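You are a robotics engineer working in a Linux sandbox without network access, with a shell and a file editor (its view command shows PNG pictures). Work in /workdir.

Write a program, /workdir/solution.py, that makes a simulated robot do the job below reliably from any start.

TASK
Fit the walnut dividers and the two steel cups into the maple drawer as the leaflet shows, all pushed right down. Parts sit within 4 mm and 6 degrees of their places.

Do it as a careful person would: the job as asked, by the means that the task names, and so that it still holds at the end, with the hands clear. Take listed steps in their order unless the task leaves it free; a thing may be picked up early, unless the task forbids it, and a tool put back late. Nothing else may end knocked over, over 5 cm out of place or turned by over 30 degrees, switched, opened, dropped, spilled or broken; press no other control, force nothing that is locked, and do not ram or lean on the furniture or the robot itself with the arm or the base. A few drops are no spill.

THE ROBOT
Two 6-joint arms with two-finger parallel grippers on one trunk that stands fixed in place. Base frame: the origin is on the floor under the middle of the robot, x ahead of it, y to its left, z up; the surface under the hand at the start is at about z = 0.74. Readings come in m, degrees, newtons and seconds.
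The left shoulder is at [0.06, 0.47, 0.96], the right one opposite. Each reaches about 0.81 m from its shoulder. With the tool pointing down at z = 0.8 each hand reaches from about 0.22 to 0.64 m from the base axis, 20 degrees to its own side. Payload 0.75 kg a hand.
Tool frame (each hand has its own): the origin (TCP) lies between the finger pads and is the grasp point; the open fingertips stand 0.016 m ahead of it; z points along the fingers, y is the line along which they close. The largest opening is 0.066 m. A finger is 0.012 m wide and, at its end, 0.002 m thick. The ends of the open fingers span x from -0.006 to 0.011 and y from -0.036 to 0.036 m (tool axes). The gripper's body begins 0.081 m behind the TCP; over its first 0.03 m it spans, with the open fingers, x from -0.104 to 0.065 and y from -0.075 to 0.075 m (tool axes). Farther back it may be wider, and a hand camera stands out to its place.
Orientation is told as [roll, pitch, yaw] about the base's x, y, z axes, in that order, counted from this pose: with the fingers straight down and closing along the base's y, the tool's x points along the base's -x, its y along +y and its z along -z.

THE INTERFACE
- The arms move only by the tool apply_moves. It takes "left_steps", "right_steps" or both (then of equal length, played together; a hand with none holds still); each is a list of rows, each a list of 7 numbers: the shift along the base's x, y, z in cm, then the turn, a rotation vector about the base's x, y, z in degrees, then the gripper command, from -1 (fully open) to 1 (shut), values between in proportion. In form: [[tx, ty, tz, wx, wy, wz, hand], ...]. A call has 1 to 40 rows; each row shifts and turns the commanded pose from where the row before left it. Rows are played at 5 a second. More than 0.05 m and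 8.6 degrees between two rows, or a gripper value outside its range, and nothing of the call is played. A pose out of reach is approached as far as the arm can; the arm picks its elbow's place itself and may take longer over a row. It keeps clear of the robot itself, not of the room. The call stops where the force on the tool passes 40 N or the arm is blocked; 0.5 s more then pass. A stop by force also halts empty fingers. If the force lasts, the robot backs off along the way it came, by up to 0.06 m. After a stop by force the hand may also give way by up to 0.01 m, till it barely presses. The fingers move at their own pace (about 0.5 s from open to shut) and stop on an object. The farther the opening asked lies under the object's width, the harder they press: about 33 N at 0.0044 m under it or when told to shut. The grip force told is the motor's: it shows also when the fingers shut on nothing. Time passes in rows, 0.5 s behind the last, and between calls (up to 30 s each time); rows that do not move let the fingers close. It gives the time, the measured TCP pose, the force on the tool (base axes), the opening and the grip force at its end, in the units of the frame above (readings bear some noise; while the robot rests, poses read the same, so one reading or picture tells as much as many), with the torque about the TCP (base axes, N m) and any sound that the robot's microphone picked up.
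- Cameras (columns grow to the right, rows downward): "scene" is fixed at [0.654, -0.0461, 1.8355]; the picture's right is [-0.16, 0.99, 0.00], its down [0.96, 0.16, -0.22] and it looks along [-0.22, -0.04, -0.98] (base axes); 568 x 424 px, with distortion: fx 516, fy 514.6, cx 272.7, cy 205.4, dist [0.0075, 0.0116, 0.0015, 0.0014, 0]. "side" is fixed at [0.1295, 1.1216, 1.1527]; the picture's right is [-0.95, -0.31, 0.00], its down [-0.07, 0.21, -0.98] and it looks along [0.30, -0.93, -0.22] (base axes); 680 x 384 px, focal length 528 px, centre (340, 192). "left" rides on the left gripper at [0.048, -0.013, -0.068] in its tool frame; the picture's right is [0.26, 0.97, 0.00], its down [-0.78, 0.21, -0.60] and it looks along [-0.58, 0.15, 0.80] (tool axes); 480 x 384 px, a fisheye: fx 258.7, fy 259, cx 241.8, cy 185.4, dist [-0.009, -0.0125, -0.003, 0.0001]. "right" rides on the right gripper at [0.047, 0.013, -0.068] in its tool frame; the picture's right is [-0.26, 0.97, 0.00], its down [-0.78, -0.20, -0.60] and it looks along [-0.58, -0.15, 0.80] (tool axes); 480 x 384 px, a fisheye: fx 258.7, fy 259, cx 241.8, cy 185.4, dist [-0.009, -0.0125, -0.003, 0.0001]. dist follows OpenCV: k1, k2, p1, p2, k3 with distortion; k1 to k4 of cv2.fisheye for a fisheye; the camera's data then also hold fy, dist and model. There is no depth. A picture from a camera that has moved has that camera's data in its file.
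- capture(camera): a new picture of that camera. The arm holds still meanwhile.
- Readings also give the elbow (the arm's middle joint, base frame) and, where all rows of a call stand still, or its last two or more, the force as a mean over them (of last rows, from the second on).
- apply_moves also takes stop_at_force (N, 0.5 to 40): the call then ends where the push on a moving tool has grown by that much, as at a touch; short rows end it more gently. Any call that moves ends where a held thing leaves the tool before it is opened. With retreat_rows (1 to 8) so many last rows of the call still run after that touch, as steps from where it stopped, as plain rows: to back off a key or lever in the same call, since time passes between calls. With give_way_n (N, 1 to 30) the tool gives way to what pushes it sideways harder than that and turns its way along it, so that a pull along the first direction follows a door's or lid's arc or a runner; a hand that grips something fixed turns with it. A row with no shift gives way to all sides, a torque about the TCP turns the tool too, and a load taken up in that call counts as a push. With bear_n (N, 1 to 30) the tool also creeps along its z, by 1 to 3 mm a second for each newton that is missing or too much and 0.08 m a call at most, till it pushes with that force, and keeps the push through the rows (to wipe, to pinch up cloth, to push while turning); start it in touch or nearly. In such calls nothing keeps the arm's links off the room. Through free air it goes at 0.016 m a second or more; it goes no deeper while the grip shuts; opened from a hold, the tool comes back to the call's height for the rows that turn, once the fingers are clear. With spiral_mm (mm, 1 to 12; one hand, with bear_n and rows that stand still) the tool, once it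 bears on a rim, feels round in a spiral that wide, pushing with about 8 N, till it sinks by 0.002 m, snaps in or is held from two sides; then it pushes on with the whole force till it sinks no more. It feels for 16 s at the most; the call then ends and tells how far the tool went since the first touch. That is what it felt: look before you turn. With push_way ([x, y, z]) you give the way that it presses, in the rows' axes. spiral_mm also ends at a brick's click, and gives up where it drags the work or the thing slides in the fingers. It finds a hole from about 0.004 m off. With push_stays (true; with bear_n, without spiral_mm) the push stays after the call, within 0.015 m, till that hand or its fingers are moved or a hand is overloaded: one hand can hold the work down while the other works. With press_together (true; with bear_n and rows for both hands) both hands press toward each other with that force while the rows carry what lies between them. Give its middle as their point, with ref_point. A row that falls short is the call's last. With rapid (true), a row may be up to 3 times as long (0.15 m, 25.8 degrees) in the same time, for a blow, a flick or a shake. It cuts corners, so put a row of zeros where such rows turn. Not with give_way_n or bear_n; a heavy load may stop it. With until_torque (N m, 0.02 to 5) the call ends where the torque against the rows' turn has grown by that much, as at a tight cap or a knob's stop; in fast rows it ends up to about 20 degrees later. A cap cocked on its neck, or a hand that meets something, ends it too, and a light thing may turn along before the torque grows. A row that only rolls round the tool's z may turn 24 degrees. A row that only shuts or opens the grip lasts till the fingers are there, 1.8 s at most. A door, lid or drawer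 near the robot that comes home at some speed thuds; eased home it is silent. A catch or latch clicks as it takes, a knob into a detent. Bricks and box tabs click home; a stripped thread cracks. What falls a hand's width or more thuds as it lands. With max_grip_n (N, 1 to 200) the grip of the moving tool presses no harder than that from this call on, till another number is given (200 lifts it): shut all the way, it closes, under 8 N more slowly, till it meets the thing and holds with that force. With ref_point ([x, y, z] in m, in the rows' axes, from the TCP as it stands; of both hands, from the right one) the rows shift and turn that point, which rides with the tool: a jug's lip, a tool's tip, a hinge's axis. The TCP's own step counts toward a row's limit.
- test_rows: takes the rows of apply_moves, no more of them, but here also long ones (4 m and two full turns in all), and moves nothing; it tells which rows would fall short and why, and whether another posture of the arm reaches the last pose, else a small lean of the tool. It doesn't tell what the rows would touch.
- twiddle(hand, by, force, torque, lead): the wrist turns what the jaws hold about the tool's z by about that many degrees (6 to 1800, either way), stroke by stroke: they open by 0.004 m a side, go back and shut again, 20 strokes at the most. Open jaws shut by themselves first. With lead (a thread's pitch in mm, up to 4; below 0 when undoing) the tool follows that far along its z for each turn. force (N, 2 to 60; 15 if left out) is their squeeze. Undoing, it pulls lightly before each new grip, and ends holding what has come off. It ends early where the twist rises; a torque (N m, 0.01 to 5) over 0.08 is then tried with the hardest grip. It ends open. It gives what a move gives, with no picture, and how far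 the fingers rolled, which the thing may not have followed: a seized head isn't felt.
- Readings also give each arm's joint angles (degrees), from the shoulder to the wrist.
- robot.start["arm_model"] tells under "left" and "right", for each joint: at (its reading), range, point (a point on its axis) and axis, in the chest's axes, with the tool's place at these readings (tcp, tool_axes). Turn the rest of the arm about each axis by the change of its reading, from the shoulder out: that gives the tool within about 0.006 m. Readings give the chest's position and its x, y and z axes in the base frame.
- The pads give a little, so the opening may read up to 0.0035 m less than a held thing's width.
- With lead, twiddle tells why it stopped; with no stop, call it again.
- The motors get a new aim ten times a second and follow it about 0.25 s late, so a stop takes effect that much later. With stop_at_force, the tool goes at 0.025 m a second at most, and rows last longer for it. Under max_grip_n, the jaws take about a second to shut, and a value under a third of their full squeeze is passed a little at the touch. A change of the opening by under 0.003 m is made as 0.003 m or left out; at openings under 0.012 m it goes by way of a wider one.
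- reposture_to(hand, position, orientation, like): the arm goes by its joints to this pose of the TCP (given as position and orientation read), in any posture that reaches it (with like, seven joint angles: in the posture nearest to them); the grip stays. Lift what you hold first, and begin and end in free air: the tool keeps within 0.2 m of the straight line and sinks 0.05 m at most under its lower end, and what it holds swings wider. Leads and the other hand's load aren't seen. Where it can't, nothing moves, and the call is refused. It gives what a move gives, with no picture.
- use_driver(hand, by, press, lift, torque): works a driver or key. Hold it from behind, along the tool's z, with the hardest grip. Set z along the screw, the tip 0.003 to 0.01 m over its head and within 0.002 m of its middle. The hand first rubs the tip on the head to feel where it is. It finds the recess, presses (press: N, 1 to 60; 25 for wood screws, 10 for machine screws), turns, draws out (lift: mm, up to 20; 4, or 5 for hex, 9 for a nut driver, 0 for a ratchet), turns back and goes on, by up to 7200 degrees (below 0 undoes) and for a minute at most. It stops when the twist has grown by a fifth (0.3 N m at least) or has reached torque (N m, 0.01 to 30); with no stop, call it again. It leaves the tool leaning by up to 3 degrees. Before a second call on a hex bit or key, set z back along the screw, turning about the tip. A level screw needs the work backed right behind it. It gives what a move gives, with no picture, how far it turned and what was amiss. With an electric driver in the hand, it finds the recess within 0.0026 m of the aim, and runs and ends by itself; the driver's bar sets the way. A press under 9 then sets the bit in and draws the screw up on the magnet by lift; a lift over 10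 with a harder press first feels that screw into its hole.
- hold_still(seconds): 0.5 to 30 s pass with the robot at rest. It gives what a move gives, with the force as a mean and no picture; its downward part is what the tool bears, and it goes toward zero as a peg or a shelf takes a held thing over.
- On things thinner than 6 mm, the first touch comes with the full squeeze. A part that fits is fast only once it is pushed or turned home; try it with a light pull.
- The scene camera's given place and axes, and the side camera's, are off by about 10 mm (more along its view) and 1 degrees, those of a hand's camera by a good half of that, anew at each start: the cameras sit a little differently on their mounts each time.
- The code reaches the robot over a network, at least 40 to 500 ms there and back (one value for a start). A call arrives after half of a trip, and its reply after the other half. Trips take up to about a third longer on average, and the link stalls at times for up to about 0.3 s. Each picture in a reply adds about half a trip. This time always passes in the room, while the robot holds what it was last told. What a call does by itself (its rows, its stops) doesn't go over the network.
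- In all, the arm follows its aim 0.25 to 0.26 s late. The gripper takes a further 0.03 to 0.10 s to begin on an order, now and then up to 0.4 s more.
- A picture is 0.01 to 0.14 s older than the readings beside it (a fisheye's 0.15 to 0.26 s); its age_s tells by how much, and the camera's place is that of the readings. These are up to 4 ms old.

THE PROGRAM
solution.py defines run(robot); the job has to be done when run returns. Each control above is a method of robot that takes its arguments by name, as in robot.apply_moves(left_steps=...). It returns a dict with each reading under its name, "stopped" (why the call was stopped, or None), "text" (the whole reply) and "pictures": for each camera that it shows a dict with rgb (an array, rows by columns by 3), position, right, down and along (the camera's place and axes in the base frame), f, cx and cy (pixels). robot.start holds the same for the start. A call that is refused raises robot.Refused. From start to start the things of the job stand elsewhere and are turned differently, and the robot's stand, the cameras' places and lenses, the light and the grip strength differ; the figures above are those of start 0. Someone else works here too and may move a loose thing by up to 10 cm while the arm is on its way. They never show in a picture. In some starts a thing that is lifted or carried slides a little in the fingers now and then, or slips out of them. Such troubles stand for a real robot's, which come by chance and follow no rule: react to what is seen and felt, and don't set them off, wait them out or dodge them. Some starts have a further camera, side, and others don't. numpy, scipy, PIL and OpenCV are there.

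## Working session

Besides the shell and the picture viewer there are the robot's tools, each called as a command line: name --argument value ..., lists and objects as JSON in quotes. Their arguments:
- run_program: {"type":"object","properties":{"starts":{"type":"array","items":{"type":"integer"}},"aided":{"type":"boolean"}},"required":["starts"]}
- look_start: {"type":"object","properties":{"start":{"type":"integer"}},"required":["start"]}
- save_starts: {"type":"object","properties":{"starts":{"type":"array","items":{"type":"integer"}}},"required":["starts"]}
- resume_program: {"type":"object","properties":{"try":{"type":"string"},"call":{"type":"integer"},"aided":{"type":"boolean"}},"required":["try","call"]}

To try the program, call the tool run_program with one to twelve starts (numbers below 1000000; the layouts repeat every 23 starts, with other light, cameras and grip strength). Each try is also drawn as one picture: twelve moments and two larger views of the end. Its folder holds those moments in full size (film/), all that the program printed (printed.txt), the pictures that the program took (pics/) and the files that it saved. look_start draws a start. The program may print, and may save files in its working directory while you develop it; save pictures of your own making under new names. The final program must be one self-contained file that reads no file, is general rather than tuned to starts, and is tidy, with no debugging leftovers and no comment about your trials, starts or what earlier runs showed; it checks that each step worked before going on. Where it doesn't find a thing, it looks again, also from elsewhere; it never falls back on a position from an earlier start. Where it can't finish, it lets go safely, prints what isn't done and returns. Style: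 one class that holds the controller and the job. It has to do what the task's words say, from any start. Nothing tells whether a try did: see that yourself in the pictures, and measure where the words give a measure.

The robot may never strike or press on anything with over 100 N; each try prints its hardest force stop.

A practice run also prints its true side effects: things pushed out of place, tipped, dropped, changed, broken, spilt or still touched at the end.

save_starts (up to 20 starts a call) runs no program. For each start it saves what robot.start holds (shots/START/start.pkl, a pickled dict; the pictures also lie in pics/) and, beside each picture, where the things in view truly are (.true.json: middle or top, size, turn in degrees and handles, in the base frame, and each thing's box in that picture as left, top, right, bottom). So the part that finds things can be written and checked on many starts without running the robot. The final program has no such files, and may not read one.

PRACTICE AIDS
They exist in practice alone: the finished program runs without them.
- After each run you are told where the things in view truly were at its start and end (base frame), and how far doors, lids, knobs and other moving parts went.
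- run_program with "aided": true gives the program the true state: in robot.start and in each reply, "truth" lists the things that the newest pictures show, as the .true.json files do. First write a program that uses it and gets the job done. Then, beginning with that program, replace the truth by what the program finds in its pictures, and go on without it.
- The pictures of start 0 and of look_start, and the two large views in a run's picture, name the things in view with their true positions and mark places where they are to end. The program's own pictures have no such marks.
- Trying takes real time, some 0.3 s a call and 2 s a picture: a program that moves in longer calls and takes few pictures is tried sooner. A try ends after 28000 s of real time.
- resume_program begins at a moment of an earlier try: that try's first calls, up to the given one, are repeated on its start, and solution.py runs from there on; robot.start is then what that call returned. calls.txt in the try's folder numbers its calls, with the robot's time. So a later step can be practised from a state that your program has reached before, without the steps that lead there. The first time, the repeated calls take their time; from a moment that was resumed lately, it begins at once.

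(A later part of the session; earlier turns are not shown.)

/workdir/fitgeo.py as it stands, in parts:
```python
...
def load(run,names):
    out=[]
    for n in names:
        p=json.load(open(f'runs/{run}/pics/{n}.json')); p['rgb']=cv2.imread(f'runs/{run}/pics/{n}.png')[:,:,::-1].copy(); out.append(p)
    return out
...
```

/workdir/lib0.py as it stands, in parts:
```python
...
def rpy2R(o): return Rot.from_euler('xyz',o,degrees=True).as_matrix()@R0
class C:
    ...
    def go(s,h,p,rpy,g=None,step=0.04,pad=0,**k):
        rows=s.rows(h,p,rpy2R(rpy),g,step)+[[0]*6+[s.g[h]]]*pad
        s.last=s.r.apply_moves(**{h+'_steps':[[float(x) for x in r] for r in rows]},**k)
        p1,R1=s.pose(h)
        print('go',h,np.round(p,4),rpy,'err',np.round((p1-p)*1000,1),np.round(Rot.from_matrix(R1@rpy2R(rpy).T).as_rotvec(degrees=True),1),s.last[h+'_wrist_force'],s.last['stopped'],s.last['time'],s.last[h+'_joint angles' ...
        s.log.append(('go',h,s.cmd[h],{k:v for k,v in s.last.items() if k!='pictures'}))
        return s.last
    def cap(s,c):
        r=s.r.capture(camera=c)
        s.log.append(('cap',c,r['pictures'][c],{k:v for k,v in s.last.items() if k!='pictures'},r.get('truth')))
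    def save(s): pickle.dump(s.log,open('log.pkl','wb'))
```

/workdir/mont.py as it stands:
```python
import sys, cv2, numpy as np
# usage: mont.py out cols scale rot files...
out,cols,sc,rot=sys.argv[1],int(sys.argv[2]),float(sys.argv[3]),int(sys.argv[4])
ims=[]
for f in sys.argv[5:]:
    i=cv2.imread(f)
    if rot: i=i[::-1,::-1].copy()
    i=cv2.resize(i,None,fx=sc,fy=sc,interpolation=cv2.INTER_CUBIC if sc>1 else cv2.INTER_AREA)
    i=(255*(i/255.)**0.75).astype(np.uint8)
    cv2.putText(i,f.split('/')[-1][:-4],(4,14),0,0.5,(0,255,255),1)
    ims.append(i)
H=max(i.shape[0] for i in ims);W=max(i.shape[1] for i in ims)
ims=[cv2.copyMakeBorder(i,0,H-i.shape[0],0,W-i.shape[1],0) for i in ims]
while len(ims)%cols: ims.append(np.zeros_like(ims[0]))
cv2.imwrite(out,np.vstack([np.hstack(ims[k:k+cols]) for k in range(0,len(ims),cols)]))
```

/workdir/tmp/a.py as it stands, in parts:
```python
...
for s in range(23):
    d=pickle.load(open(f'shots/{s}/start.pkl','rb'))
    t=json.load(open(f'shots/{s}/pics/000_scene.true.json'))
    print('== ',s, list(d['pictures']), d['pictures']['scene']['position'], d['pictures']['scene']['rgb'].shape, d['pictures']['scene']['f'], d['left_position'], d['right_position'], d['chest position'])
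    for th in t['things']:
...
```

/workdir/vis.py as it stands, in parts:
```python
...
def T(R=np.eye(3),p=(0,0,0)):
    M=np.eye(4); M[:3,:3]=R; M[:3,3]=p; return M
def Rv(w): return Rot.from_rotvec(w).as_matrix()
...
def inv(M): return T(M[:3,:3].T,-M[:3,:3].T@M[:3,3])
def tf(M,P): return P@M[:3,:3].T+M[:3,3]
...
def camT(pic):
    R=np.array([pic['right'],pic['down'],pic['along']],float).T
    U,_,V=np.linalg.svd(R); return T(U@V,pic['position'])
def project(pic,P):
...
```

View /workdir/tmp/m.png

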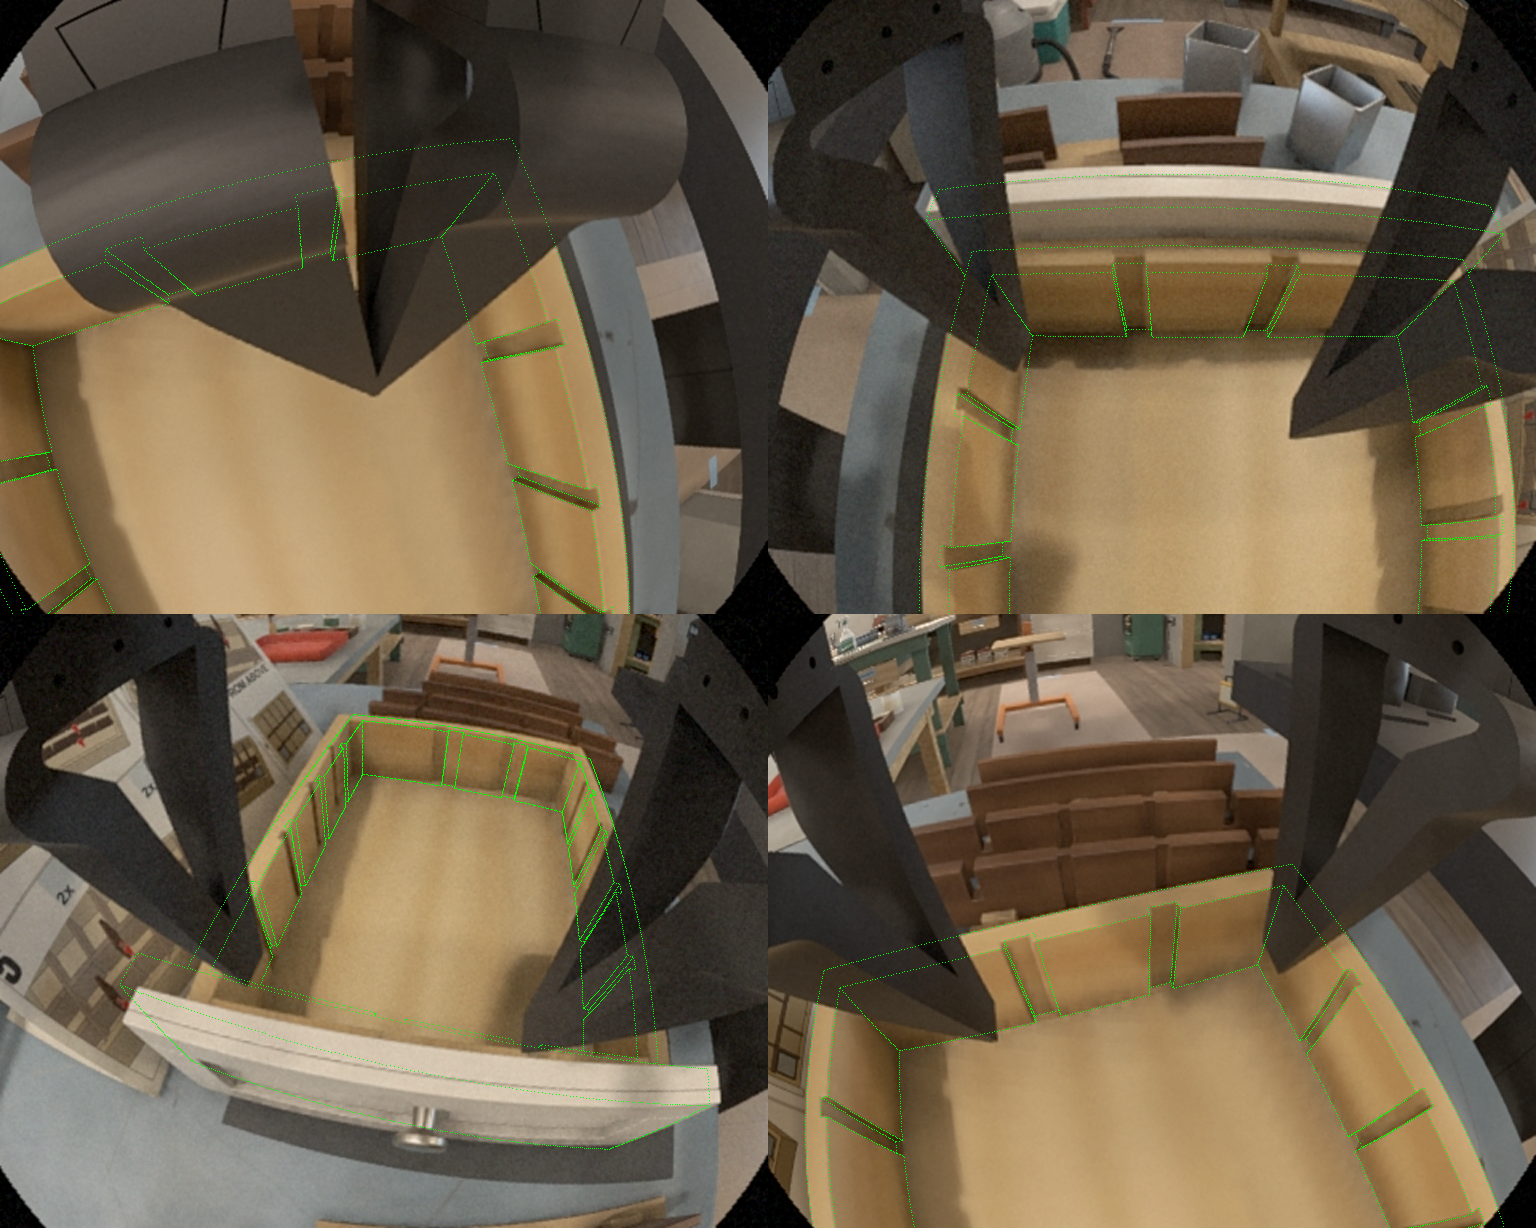

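```bash
cd /workdir; cat > kin.py <<'E'
import numpy as np
from vis import T,Rv,inv,Rot
class Arm:
    def __init__(s,m,chest):
        k=[0,1,3,4,5,6]
        s.at=np.radians(np.array(m['at'])[k]); s.rng=np.radians(np.array(m['range'])[k])
        s.pt=np.array(m['point'])[k]+chest; ax=np.array(m['axis'])[k]; s.ax=ax/np.linalg.norm(ax,axis=1)[:,None]
        U,_,V=np.linalg.svd(np.array(m['tool_axes']).T); s.M=T(U@V,np.array(m['tcp'])+chest)
    def fk(s,q,jac=False):
        M=np.eye(4); J=[]
        for a,p,d in zip(s.ax,s.pt,q-s.at):
            J.append((M[:3,:3]@a,M[:3,:3]@p+M[:3,3])); R=Rv(a*d); M=M@T(R,p-R@p)
        M=M@s.M
        if not jac: return M
        return M,np.array([np.r_[np.cross(a,M[:3,3]-p),a] for a,p in J]).T
    def ik(s,G,q):
        q=q.copy()
        for _ in range(40):
            M,J=s.fk(q,True); e=np.r_[G[:3,3]-M[:3,3],Rot.from_matrix(G[:3,:3]@M[:3,:3].T).as_rotvec()]
            if np.abs(e).max()<1e-7: break
            d=np.linalg.solve(J.T@J+1e-6*np.eye(6),J.T@e); q+=d*min(1,.3/np.abs(d).max())
        return q
E
cat > tmp/c.py <<'E'
import sys; sys.path.insert(0,'/workdir')
from kin import *; import pickle
from lib0 import rpy2R
np.set_printoptions(suppress=True,precision=2,linewidth=160)
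st=pickle.load(open('shots/8/start.pkl','rb'))
log=pickle.load(open('runs/004_start8/log.pkl','rb'))
A={h:Arm(st['arm_model'][h],np.array([0,0,.96])) for h in('left','right')}
for i,l in enumerate([l for l in log if l[0]=='go']):
    if 39<i<51: continue
    h=l[1]; r=l[3]; q=np.radians(np.array(r[h+'_joint angles'])[[0,1,3,4,5,6]])
    M=T(rpy2R(r[h+'_orientation']),r[h+'_position']); F=A[h].fk(q)
    qc=A[h].ik(T(l[2][1],l[2][0]),q); qm=A[h].ik(M,q)
    print(i,h[0],(F-M)[:3,3]*1000,'cmd',np.degrees(qc),'cmd-meas',np.degrees(qc-qm))
E
python3 tmp/c.py
cat lib0.py > solution.py; cat >> solution.py <<'E'
def run(robot):
    c=C(robot)
    L,R='left','right'
    def v(h,p,o,g=None,cam=None):
        c.go(h,p,o,g,pad=2); c.cap(cam or h)
    c.go(L,[0.38,0.2,1.02],[0,0,0],-0.0)
    c.go(R,[0.38,-0.2,1.0],[0,0,0])
    c.go(R,[0.38,-0.04,1.0],[0,-45,90])
    v(L,[0.38,0.12,0.98],[0,0,0],0.0,R)
    v(L,[0.38,0.12,0.98],[0,0,-90],0.0,R)
    v(L,[0.38,0.12,0.98],[0,0,90],0.0,R)
    v(L,[0.38,0.12,0.98],[0,0,90],0.8,R)
    c.go(R,[0.38,-0.1,0.98],[0,-40,90],0.8)
    for yaw,pitch in((-90,-40),):
        c.go(L,[0.38,0.1,0.98],[0,0,0],0.)
        c.go(L,[0.38,0.1,0.98],[0,pitch,yaw],0.)
        c.go(R,[0.38,-0.015,0.98],[0,-40,90],0.8)
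        rows=[[0,-1,0,0,0,0,0.]]*13
        print(robot.test_rows(left_steps=rows)['text'])
        v(L,[0.38,0.035,0.98],[0,pitch,yaw],0.)
        v(L,[0.38,0.015,0.98],[0,pitch,yaw],0.)
        c.cap('side'); c.cap('scene')
    c.save()
E
```

```text
0 l [0.43 0.03 0.26] cmd [ 22.48  -8.54 101.55   0.01  87.04  22.43] cmd-meas [ 0.07 -0.75  0.91 -0.41 -0.63 -0.01]
1 r [ 0.25 -0.18 -0.29] cmd [47.41 31.95 70.24  0.04 77.85 47.36] cmd-meas [ 0.07  1.19 -1.58 -0.15  0.26  0.21]
2 r [ 0.15 -0.28 -0.29] cmd [47.41 31.95 70.24  0.04 77.85 47.36] cmd-meas [ 0.07  1.16 -1.53 -0.15  0.24  0.21]
3 r [ 0.37 -0.04  0.22] cmd [47.41 31.95 70.24  0.04 77.85 47.36] cmd-meas [ 0.04  1.18 -1.57 -0.08  0.32  0.16]
4 r [-0.7   0.44 -0.14] cmd [47.49 32.1  69.97  0.04 77.96 47.44] cmd-meas [ 0.18  1.23 -1.65 -0.14  0.43  0.31]
5 r [-0.31  0.38 -0.35] cmd [47.57 32.26 69.7   0.04 78.07 47.52] cmd-meas [ 0.21  1.   -1.31 -0.14  0.45  0.34]
6 r [ 0.08 -0.15 -0.54] cmd [47.64 32.42 69.42  0.04 78.19 47.59] cmd-meas [ 0.22  0.85 -1.21 -0.14  0.52  0.45]
7 r [-0.12  0.16  0.23] cmd [47.72 32.58 69.15  0.04 78.3  47.67] cmd-meas [ 0.13  0.89 -1.21 -0.14  0.47  0.36]
8 r [ 0.34  0.   -0.25] cmd [47.8  32.74 68.87  0.04 78.42 47.75] cmd-meas [ 0.16  0.81 -1.11 -0.14  0.44  0.39]
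9 r [-0.23  0.05  0.4 ] cmd [47.87 32.9  68.59  0.04 78.54 47.82] cmd-meas [ 0.09  0.77 -1.13 -0.14  0.51  0.31]
10 r [ 0.09  0.07 -0.38] cmd [47.95 33.06 68.31  0.04 78.65 47.9 ] cmd-meas [ 0.14  0.72 -0.91 -0.14  0.34  0.26]
11 r [-0.49  0.22  0.07] cmd [48.02 33.23 68.03  0.04 78.77 47.97] cmd-meas [ 0.07  0.7  -0.94 -0.14  0.38  0.2 ]
12 r [-0.49  0.22  0.07] cmd [47.87 32.9  68.59  0.04 78.54 47.82] cmd-meas [-0.08  0.38 -0.38 -0.14  0.15  0.05]
13 r [0.25 0.35 0.52] cmd [47.72 32.58 69.15  0.04 78.3  47.67] cmd-meas [-0.18  0.03 -0.26 -0.15  0.1   0.05]
14 r [-0.43  0.75  0.15] cmd [47.57 32.26 69.7   0.04 78.07 47.52] cmd-meas [-0.07 -0.28 -0.26 -0.09  0.05  0.15]
15 r [-0.3   0.57  0.13] cmd [47.41 31.95 70.24  0.04 77.85 47.36] cmd-meas [-0.12 -0.51 -0.07 -0.17  0.02  0.12]
16 r [-0.21  0.39 -0.01] cmd [47.26 31.63 70.77  0.04 77.62 47.21] cmd-meas [-0.12 -0.87  0.08 -0.11 -0.13  0.11]
17 r [-0.28  0.36  0.43] cmd [47.1  31.32 71.3   0.04 77.41 47.05] cmd-meas [-0.04 -1.12 -0.   -0.19 -0.    0.11]
18 r [-0.24  0.12 -0.03] cmd [46.95 31.01 71.83  0.04 77.19 46.89] cmd-meas [-0.04 -1.02 -0.21 -0.11  0.03  0.09]
19 r [-0.45  0.23 -0.07] cmd [47.41 31.85 70.    0.04 78.17 47.36] cmd-meas [ 0.14 -0.17 -1.13 -0.1   0.53  0.37]
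20 r [-0.03  0.28 -0.23] cmd [47.41 31.77 69.77  0.04 78.5  47.36] cmd-meas [ 0.11 -0.19 -1.07 -0.1   0.48  0.24]
21 r [-0.03  0.07  0.1 ] cmd [47.41 31.68 69.52  0.04 78.83 47.36] cmd-meas [ 0.13 -0.3  -1.03 -0.18  0.49  0.37]
22 r [-0.03  0.05 -0.07] cmd [47.41 31.59 69.28  0.04 79.16 47.36] cmd-meas [ 0.1  -0.39 -1.13 -0.11  0.47  0.33]
23 r [-0.    0.19 -0.64] cmd [47.41 31.51 69.03  0.04 79.49 47.36] cmd-meas [ 0.11 -0.42 -1.06 -0.11  0.42  0.34]
24 r [-0.06  0.14 -0.07] cmd [47.41 31.59 69.28  0.04 79.16 47.36] cmd-meas [ 0.14 -0.3  -0.82 -0.18  0.13  0.38]
25 r [-0.18 -0.05  0.12] cmd [47.41 31.68 69.52  0.04 78.83 47.36] cmd-meas [ 0.1  -0.26 -0.53 -0.1   0.02  0.32]
26 r [-0.11  0.07  0.12] cmd [47.41 31.77 69.77  0.04 78.5  47.36] cmd-meas [ 0.13 -0.14 -0.35 -0.16 -0.07  0.36]
27 r [-0.06 -0.17 -0.23] cmd [47.41 31.85 70.    0.04 78.17 47.36] cmd-meas [ 0.08 -0.06 -0.33 -0.09  0.04  0.29]
28 r [-0.05  0.2   0.07] cmd [47.41 31.95 70.24  0.04 77.85 47.36] cmd-meas [ 0.13  0.02 -0.13 -0.15 -0.03  0.36]
29 r [-0.2  -0.26 -0.35] cmd [47.41 32.04 70.47  0.04 77.52 47.36] cmd-meas [ 0.1   0.14 -0.06 -0.14 -0.07  0.33]
30 r [-0.19 -0.09 -0.01] cmd [47.41 32.13 70.7   0.04 77.2  47.36] cmd-meas [ 0.12  0.25 -0.43 -0.14  0.18  0.35]
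31 r [0.12 0.25 0.17] cmd [47.41 32.23 70.92  0.04 76.88 47.36] cmd-meas [ 0.09  0.34 -0.42 -0.07  0.16  0.3 ]
32 r [ 0.49 -0.07 -0.04] cmd [47.41 32.33 71.14  0.04 76.56 47.36] cmd-meas [ 0.03  0.48 -0.43 -0.06  0.17  0.24]
33 r [ 0.02 -0.07 -0.03] cmd [47.41 31.95 70.24  0.04 77.85 47.36] cmd-meas [ 0.08  0.02 -1.11 -0.09  0.6   0.3 ]
34 r [-0.08  0.06 -0.31] cmd [47.41 35.63 75.76  0.04 68.64 47.36] cmd-meas [ 0.15  0.97 -0.56 -0.13  0.16  0.3 ]
35 r [ 0.09  0.29 -0.47] cmd [40.59 51.65 47.27  9.74 92.58 40.01] cmd-meas [ 0.2   1.12 -1.97 -0.05  1.01 -0.05]
36 r [-0.08  0.14  0.2 ] cmd [ 34.79  27.    96.9   36.33  43.96 100.81] cmd-meas [-0.41 -0.62 -0.    2.79 -0.22 -2.39]
37 r [-0.27  0.52  0.09] cmd [ 43.21  31.66  76.04  12.33  62.43 128.39] cmd-meas [-0.54  0.52 -0.28  1.28 -0.76 -0.96]
38 r [ 0.26 -0.54 -0.17] cmd [ 55.91  20.43  95.82 -11.96  46.22 212.83] cmd-meas [  5.94  -3.96   5.62 -12.23  -3.91  37.8 ]
39 r [ 0.02 -0.3  -0.29] cmd [ 63.18  24.45 103.58 -46.7   39.15 266.97] cmd-meas [ 13.25   0.22  12.88 -47.   -10.25  91.9 ]
51 l [-0.01 -0.55  0.61] cmd [ 44.98  37.48  69.     8.87  67.97 121.99] cmd-meas [-0.38  0.2   0.05  1.07 -0.75 -0.41]
52 l [ 0.13  0.25 -0.39] cmd [ 30.24  17.97 107.48  17.51  48.19 109.18] cmd-meas [-0.28 -0.57  0.17  1.76 -1.02 -1.75]
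53 l [-0.01 -0.24  0.18] cmd [ 30.71  13.91 112.26  -0.05  53.84 -59.31] cmd-meas [ 0.54 -0.88  0.7  -1.25 -1.78  0.96]
54 l [ 0.18 -0.03 -0.38] cmd [16.   36.14 73.22  5.42 89.97 15.02] cmd-meas [ 0.3   1.05 -1.44 -0.27  0.25  0.5 ]
55 l [0.14 0.48 0.46] cmd [ 36.44  36.31  62.65  -0.04  81.07 -53.61] cmd-meas [ 0.4  -0.02 -0.23 -0.96 -1.41  0.54]
56 l [ 0.48 -0.   -0.34] cmd [35.21 33.04 79.57 -5.52 32.66  8.87] cmd-meas [ 0.39 -0.33 -0.71 -1.97  0.08  2.18]
57 l [ 0.08  0.   -0.34] cmd [ 40.82  39.93  73.39 -14.86  28.03  21.46] cmd-meas [-0.11  1.09 -2.57 -0.94  0.77  1.11]
```

run_program --starts '[8]'

```text
start 8: the program ran to its end; ended at 34 s after 22 calls; force stops 0; side effects: none; picture: runs/005_start8/film.png
truly, at the start (base frame, m): maple drawer middle [0.459, 0.001, 0.79], turned -88.0 degrees; long divider middle [0.424, -0.248, 0.771], turned -6.0 degrees; notched cross divider middle [0.412, -0.353, 0.771], turned -6.0 degrees; medium divider middle [0.441, 0.241, 0.771], turned 8.0 degrees; short divider middle [0.317, 0.225, 0.771], turned 8.0 degrees; square steel cup middle [0.563, 0.313, 0.776], turned -48.0 degrees; long divider middle [0.418, -0.3, 0.771], turned -6.0 degrees; notched cross divider middle [0.406, -0.406, 0.771], turned -6.0 degrees; medium divider middle [0.434, 0.296, 0.771], turned 8.0 degrees; short divider middle [0.31, 0.279, 0.771], turned 8.0 degrees; square steel cup middle [0.474, 0.381, 0.776], turned 67.0 degrees; short divider rest middle [0.383, 0.261, 0.749], turned -82.0 degrees; long divider rest middle [0.415, -0.327, 0.749], turned -96.0 degrees; drawer leaflet middle [0.714, -0.02, 0.873], turned -90.0 degrees
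truly, at the end (base frame, m): maple drawer middle [0.459, 0.001, 0.79], turned -88.0 degrees; long divider middle [0.424, -0.248, 0.771], turned -6.0 degrees; notched cross divider middle [0.412, -0.353, 0.771], turned -6.0 degrees; medium divider middle [0.441, 0.241, 0.771], turned 8.0 degrees; short divider middle [0.317, 0.225, 0.771], turned 8.0 degrees; square steel cup middle [0.563, 0.313, 0.776], turned -48.0 degrees; long divider middle [0.418, -0.3, 0.771], turned -6.0 degrees; notched cross divider middle [0.406, -0.406, 0.771], turned -6.0 degrees; medium divider middle [0.434, 0.296, 0.771], turned 8.0 degrees; short divider middle [0.31, 0.279, 0.771], turned 8.0 degrees; square steel cup middle [0.474, 0.381, 0.776], turned 67.0 degrees; short divider rest middle [0.383, 0.261, 0.749], turned -82.0 degrees; drawer leaflet middle [0.714, -0.02, 0.873], turned -90.0 degrees; long divider rest middle [0.415, -0.327, 0.749], turned -96.0 degrees
go left [0.38 0.2  1.02] [0, 0, 0] err [-2.4  1.9  1. ] [ 0.1  0.2 -0.2] [-1.2, 1.3, 0.3] None 1.1 [40.1, 11.3, 0.0, 82.9, 0.1, 86.1, 39.9] 0.033
go right [ 0.38 -0.2   1.  ] [0, 0, 0] err [ 0.  -0.5 -2.7] [-0.4  0.8 -0.1] [3.7, 2.5, 0.9] None 2.4 [40.0, 12.8, 0.0, 85.3, 0.2, 82.8, 40.0] 0.066
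go right [ 0.38 -0.04  1.  ] [0, -45, 90] err [-2.3 -3.3 -0.3] [-0.3  1.1  0.8] [-2.5, -1.5, -0.3] None 5.8 [41.6, 16.9, 0.0, 90.2, 44.6, 50.3, -71.2] 0.066
go left [0.38 0.12 0.98] [0, 0, 0] err [-2.4  2.6 -2.4] [ 0.4  0.2 -0.1] [-2.3, 2.7, -0.8] None 7.6 [47.6, 23.5, 0.0, 73.0, -0.1, 84.0, 47.4] 0.033
go left [0.38 0.12 0.98] [0, 0, -90] err [-1.6  1.6 -0.8] [-0.   1.3  0.2] [-2.8, 2.3, -1.8] None 11.6 [47.2, 24.1, 0.0, 71.8, 1.0, 85.0, -42.8] 0.033
go left [0.38 0.12 0.98] [0, 0, 90] err [-1.1  2.2 -1.2] [ 1.5 -0.  -0.2] [-1.2, 1.0, -0.5] None 17.7 [47.9, 24.2, 0.0, 71.7, -1.0, 85.2, 137.7] 0.033
go left [0.38 0.12 0.98] [0, 0, 90] err [-1.   2.1 -1.1] [1.5 0.  0.1] [-0.8, 2.0, 0.3] None 19.7 [47.9, 24.2, 0.0, 71.6, -1.0, 85.2, 138.1] 0.0059
go right [ 0.38 -0.1   0.98] [0, -40, 90] err [ 2.   0.8 -4.6] [-0.1  2.1  0.3] [3.0, 3.0, -0.4] None 21.3 [36.5, 13.7, 0.0, 97.6, 42.4, 52.5, -74.9] 0.0068
go left [0.38 0.1  0.98] [0, 0, 0] err [-0.7  2.4 -1.2] [ 0.3 -0.4  0.3] [-3.6, 3.5, -0.2] None 24.4 [49.2, 26.6, 0.0, 67.8, -0.5, 85.5, 49.5] 0.033
go left [0.38 0.1  0.98] [0, -40, -90] err [ 0.2 -0.8  2.6] [-0.3  0.7 -0.3] [0.6, -0.1, 0.6] None 27.9 [36.8, 12.3, 0.0, 98.3, 42.1, 51.5, -75.0] 0.033
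go right [ 0.38  -0.015  0.98 ] [0, -40, 90] err [-2.3 -1.9 -0.1] [0.  1.7 1. ] [-2.2, -2.0, 0.2] None 29.3 [45.0, 22.6, 0.0, 83.0, 37.5, 51.7, -63.2] 0.0068
every row is in reach
go left [0.38  0.035 0.98 ] [0, -40, -90] err [-4.7  2.8 -2. ] [ 0.1  1.5 -0.7] [-2.8, 2.0, 0.3] None 31.1 [43.5, 19.5, 0.0, 88.3, 38.7, 50.5, -66.1] 0.033
go left [0.38  0.015 0.98 ] [0, -40, -90] err [-2.4  2.4 -3.5] [ 0.2  1.5 -0.3] [-2.6, 4.4, 0.0] None 32.9 [45.2, 22.4, 0.0, 83.9, 37.3, 50.5, -62.9] 0.033
```

```bash
cd /workdir; ls runs/005_start8/pics | grep png | tr '\n' ' '
```

```text
000_left.png 000_right.png 000_scene.png 000_side.png 006_right.png 009_right.png 012_right.png 014_right.png 023_left.png 025_left.png 026_side.png 027_scene.png 
```

```bash
cd /workdir; P=runs/005_start8/pics; python3 mont.py tmp/m.png 3 1.2 1 $P/0{06,09,12,14}_right.png $P/0{23,25}_left.png; python3 - <<'E'
import cv2,numpy as np
a=cv2.imread('runs/005_start8/pics/027_scene.png'); b=cv2.imread('runs/005_start8/pics/026_side.png')
m=np.hstack([cv2.resize(a,None,fx=1.5,fy=1.5),cv2.resize(b,(int(680*636/384),636))[:,100:1000]])
cv2.imwrite('tmp/m2.png',(255*(m/255.)**.6).astype(np.uint8))
E
```

```text
(no output)
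```

View /workdir/tmp/m.png

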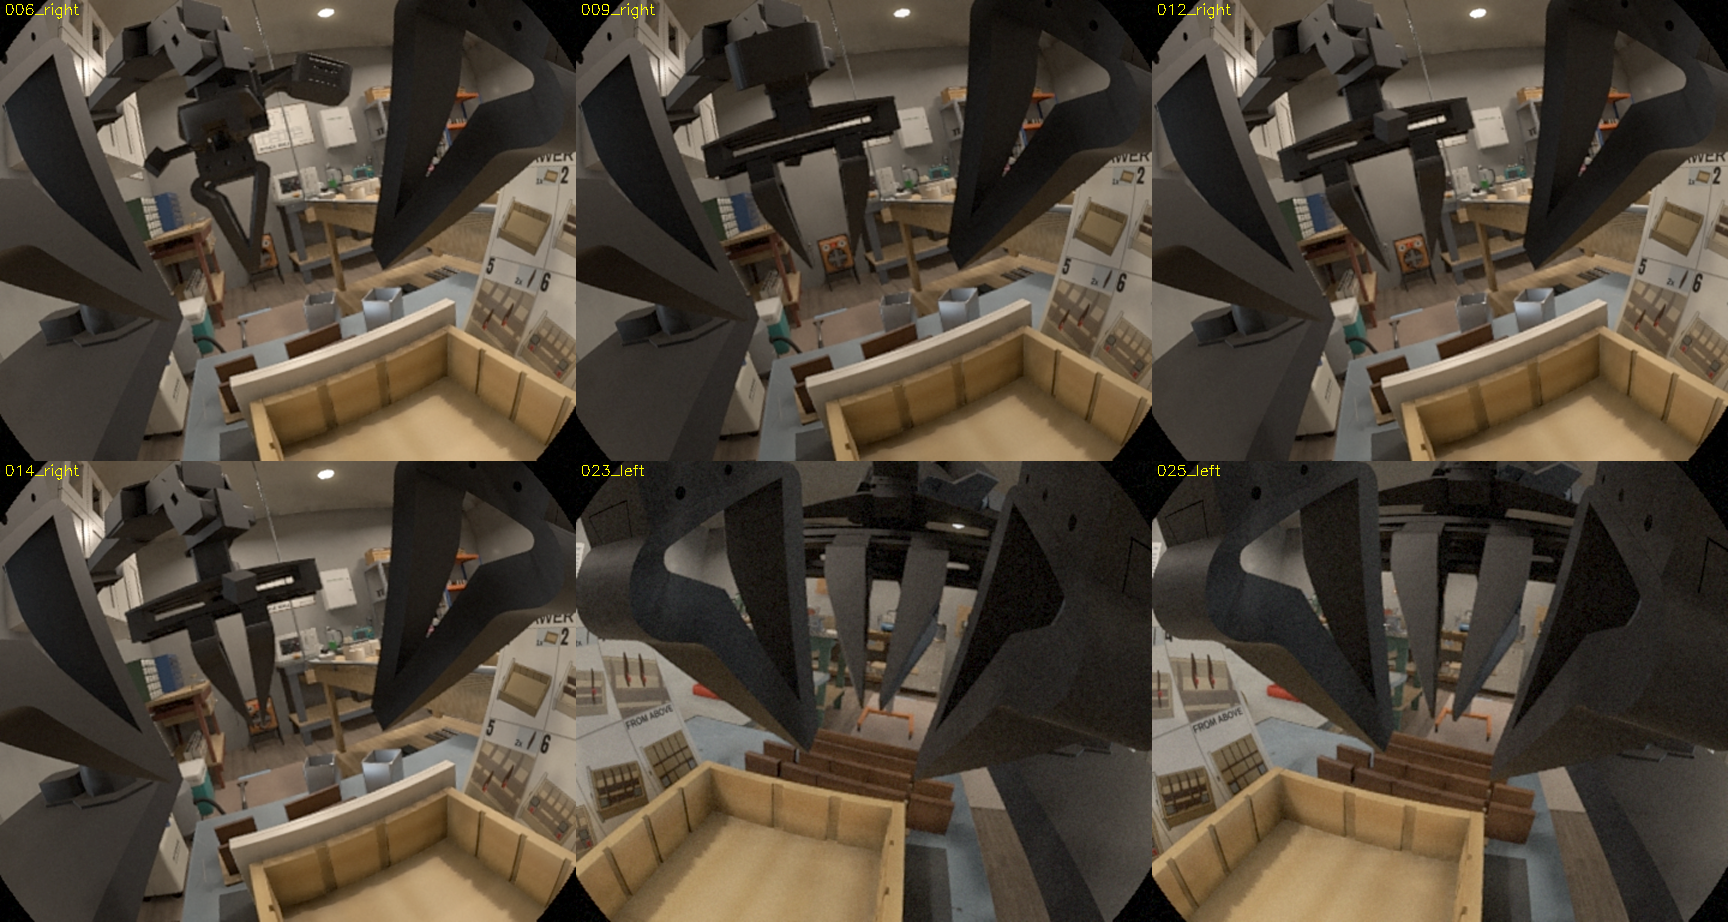

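View /workdir/tmp/m2.png

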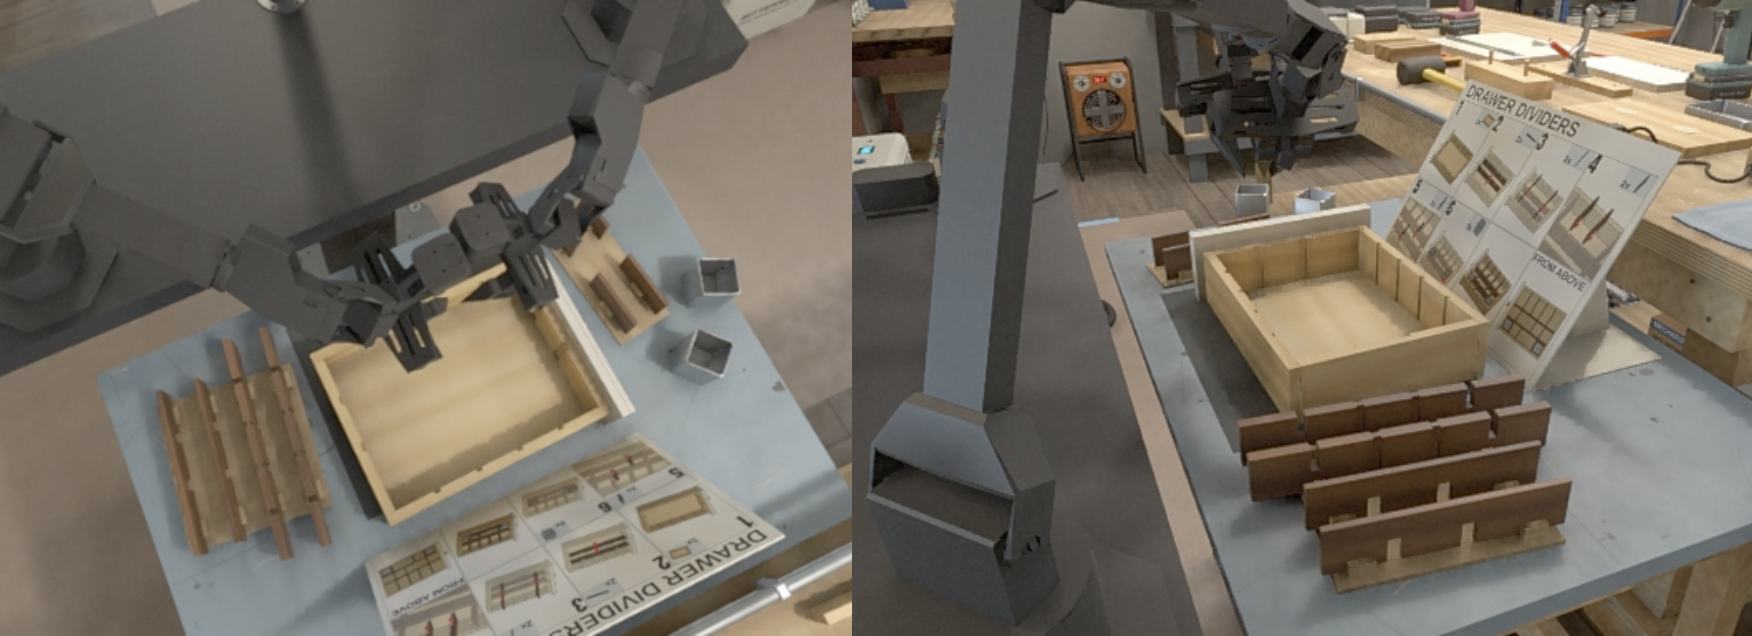

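```bash
cd /workdir; cat > tmp/d.py <<'E'
import sys; sys.path.insert(0,'/workdir')
from vis import *; import pickle
from lib0 import rpy2R
log=pickle.load(open('runs/005_start8/log.pkl','rb'))
caps=[l for l in log if l[0]=='cap']
out=[]
for k,ax in((0,0),(3,1)):
    pic=caps[k][2]; r=caps[k][3]; M=T(rpy2R(r['left_orientation']),r['left_position']); C=inv(camT(pic))@M
    # rectify onto the tool plane, 3 px per mm
    a=np.arange(-130,130,1/3.)/1000; z=np.arange(-220,40,1/3.)/1000
    P=np.zeros((len(z),len(a),3)); P[...,ax]=a[None]; P[...,2]=z[:,None]
    uv=project(pic,tf(C,P)).astype(np.float32)
    im=cv2.remap(pic['rgb'][:,:,::-1],uv[...,0],uv[...,1],cv2.INTER_CUBIC); im=(255*(im/255.)**.55).astype(np.uint8)
    for v in range(-120,130,20):
        im[::4,(v+130)*3]=(0,255,0); cv2.putText(im,str(v),((v+130)*3-12,775),0,.4,(0,0,255))
    for v in range(-200,40,20):
        im[(v+220)*3,::4]=(0,255,0); cv2.putText(im,str(v),(0,(v+220)*3),0,.4,(0,0,255))
    out.append(im); print(inv(C)[:3,3])
cv2.imwrite('tmp/m.png',np.hstack(out))
E
python3 tmp/d.py
```

```text
[ 0.01099693 -0.24655808 -0.03828406]
[ 0.24485956  0.01262916 -0.04212411]
```

View /workdir/tmp/m.png

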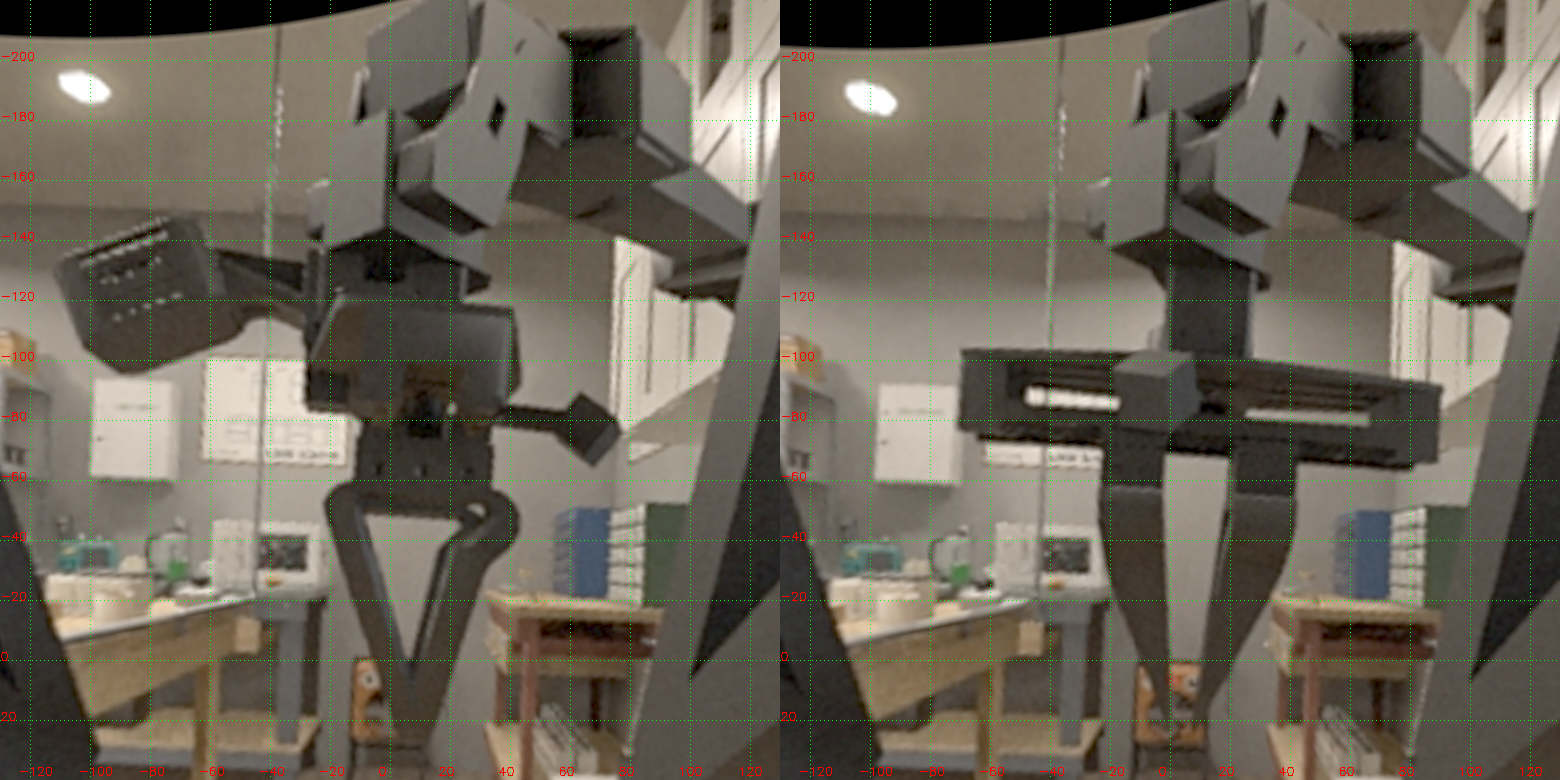

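```bash
cd /workdir
cat > tmp/e.py <<'E'
import sys; sys.path.insert(0,'/workdir')
from vis import *; import pickle, json
np.set_printoptions(suppress=True,precision=2,linewidth=160)
def lab(c): l=np.log(c+4.); return np.array([np.exp(l[1]),l[0]-l[1],l[1]-l[2]])
for s in range(0,23,2):
    st=pickle.load(open(f'shots/{s}/start.pkl','rb')); tr=json.load(open(f'shots/{s}/pics/000_scene.true.json'))['things']
    line=f'{s:2d}'
    for c in('scene','left','right'):
        p=st['pictures'][c]; im=cv2.GaussianBlur(p['rgb'].astype(np.float32),(0,0),1.); ci=inv(camT(p))
        def at(P):
            uv=project(p,tf(ci,P)).round().astype(int); ok=(uv[:,0]>=0)&(uv[:,0]<im.shape[1])&(uv[:,1]>=0)&(uv[:,1]<im.shape[0]); return im[uv[ok,1],uv[ok,0]]
        rs=np.random.RandomState(0)
        d=at(np.array(tr[0]['centre'])+rs.uniform(-1,1,(400,3))*[.08,.08,0]-[0,0,.04]); d=d[d[:,1]>=np.percentile(d[:,1],60)]
        line+=f' |{c[0]} M{lab(np.median(d,0))}'
        if c!='left':
            w=at(np.array(tr[1]['centre'])+[0,-.08,0]+rs.uniform(-1,1,(1500,3))*[.08,.08,0]); l=np.log(w+4); w=w[(l[:,0]-l[:,1])>np.percentile(l[:,0]-l[:,1],75)]
            line+=f' W{lab(np.median(w,0))}'
        if c!='scene':
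            f=im[300:360,75:95] if c=='right' else im[300:360,385:405]
            line+=f' F{lab(np.median(f.reshape(-1,3),0))}'
    print(line.replace('  ',' ').replace('  ',' '))
E
python3 tmp/e.py;  python3 mont.py tmp/m.png 4 0.9 1 shots/{1,2,4,6,10,11,15,22}/pics/000_{left,right}.png
```

```text
 0 |s M[132.11 0.19 0.39] W[37.43 0.41 0.51] |l M[122.83 0.11 0.36] F[15.43 -0.06 0.08] |r M[153.58 0.18 0.37] W[36.65 0.43 0.52] F[21.01 0.06 0.12]
 2 |s M[138.8 0.12 0.36] W[44.62 0.29 0.37] |l M[146.29 0.2 0.36] F[21.01 0.11 0.08] |r M[142.33 0.16 0.34] W[35.21 0.4 0.52] F[17.38 0.04 0.12]
 4 |s M[126.81 0.19 0.34] W[43.13 0.32 0.37] |l M[167.65 0.19 0.41] F[25.68 0.1 0.17] |r M[153.83 0.13 0.34] W[34.46 0.39 0.53] F[53.9 0.52 0.22]
 6 |s M[106.23 0.26 0.39] W[27.35 0.46 0.55] |l M[159.59 0.23 0.43] F[66.13 0.38 0.53] |r M[152.79 0.22 0.41] W[29.91 0.53 0.67] F[52.5 0.35 0.34]
 8 |s M[146.06 0.16 0.39] W[47.53 0.32 0.39] |l M[145.05 0.21 0.43] F[24.42 0.15 0.14] |r M[141.48 0.22 0.39] W[25.87 0.51 0.63] F[76.83 0.39 0.21]Traceback (most recent call last):
  File "/workdir/tmp/e.py", line 13, in <module>
    d=at(np.array(tr[0]['centre'])+rs.uniform(-1,1,(400,3))*[.08,.08,0]-[0,0,.04]); d=d[d[:,1]>=np.percentile(d[:,1],60)]
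                                                                                                ~~~~~~~~~~~~~^^^^^^^^^^^
    return _quantile_unchecked(
        a, q, axis, out, overwrite_input, method, keepdims, weights)
    return _ureduce(a,
                    func=_quantile_ureduce_func,
    ...<5 lines>...
                    overwrite_input=overwrite_input,
                    method=method)
    r = func(a, **kwargs)
    result = _quantile(arr,
                       quantiles=q,
    ...<2 lines>...
                       out=out,
                       weights=wgt)
    slices_having_nans = np.isnan(arr[-1, ...])
                                  ~~~^^^^^^^^^
IndexError: index -1 is out of bounds for axis 0 with size 0
```

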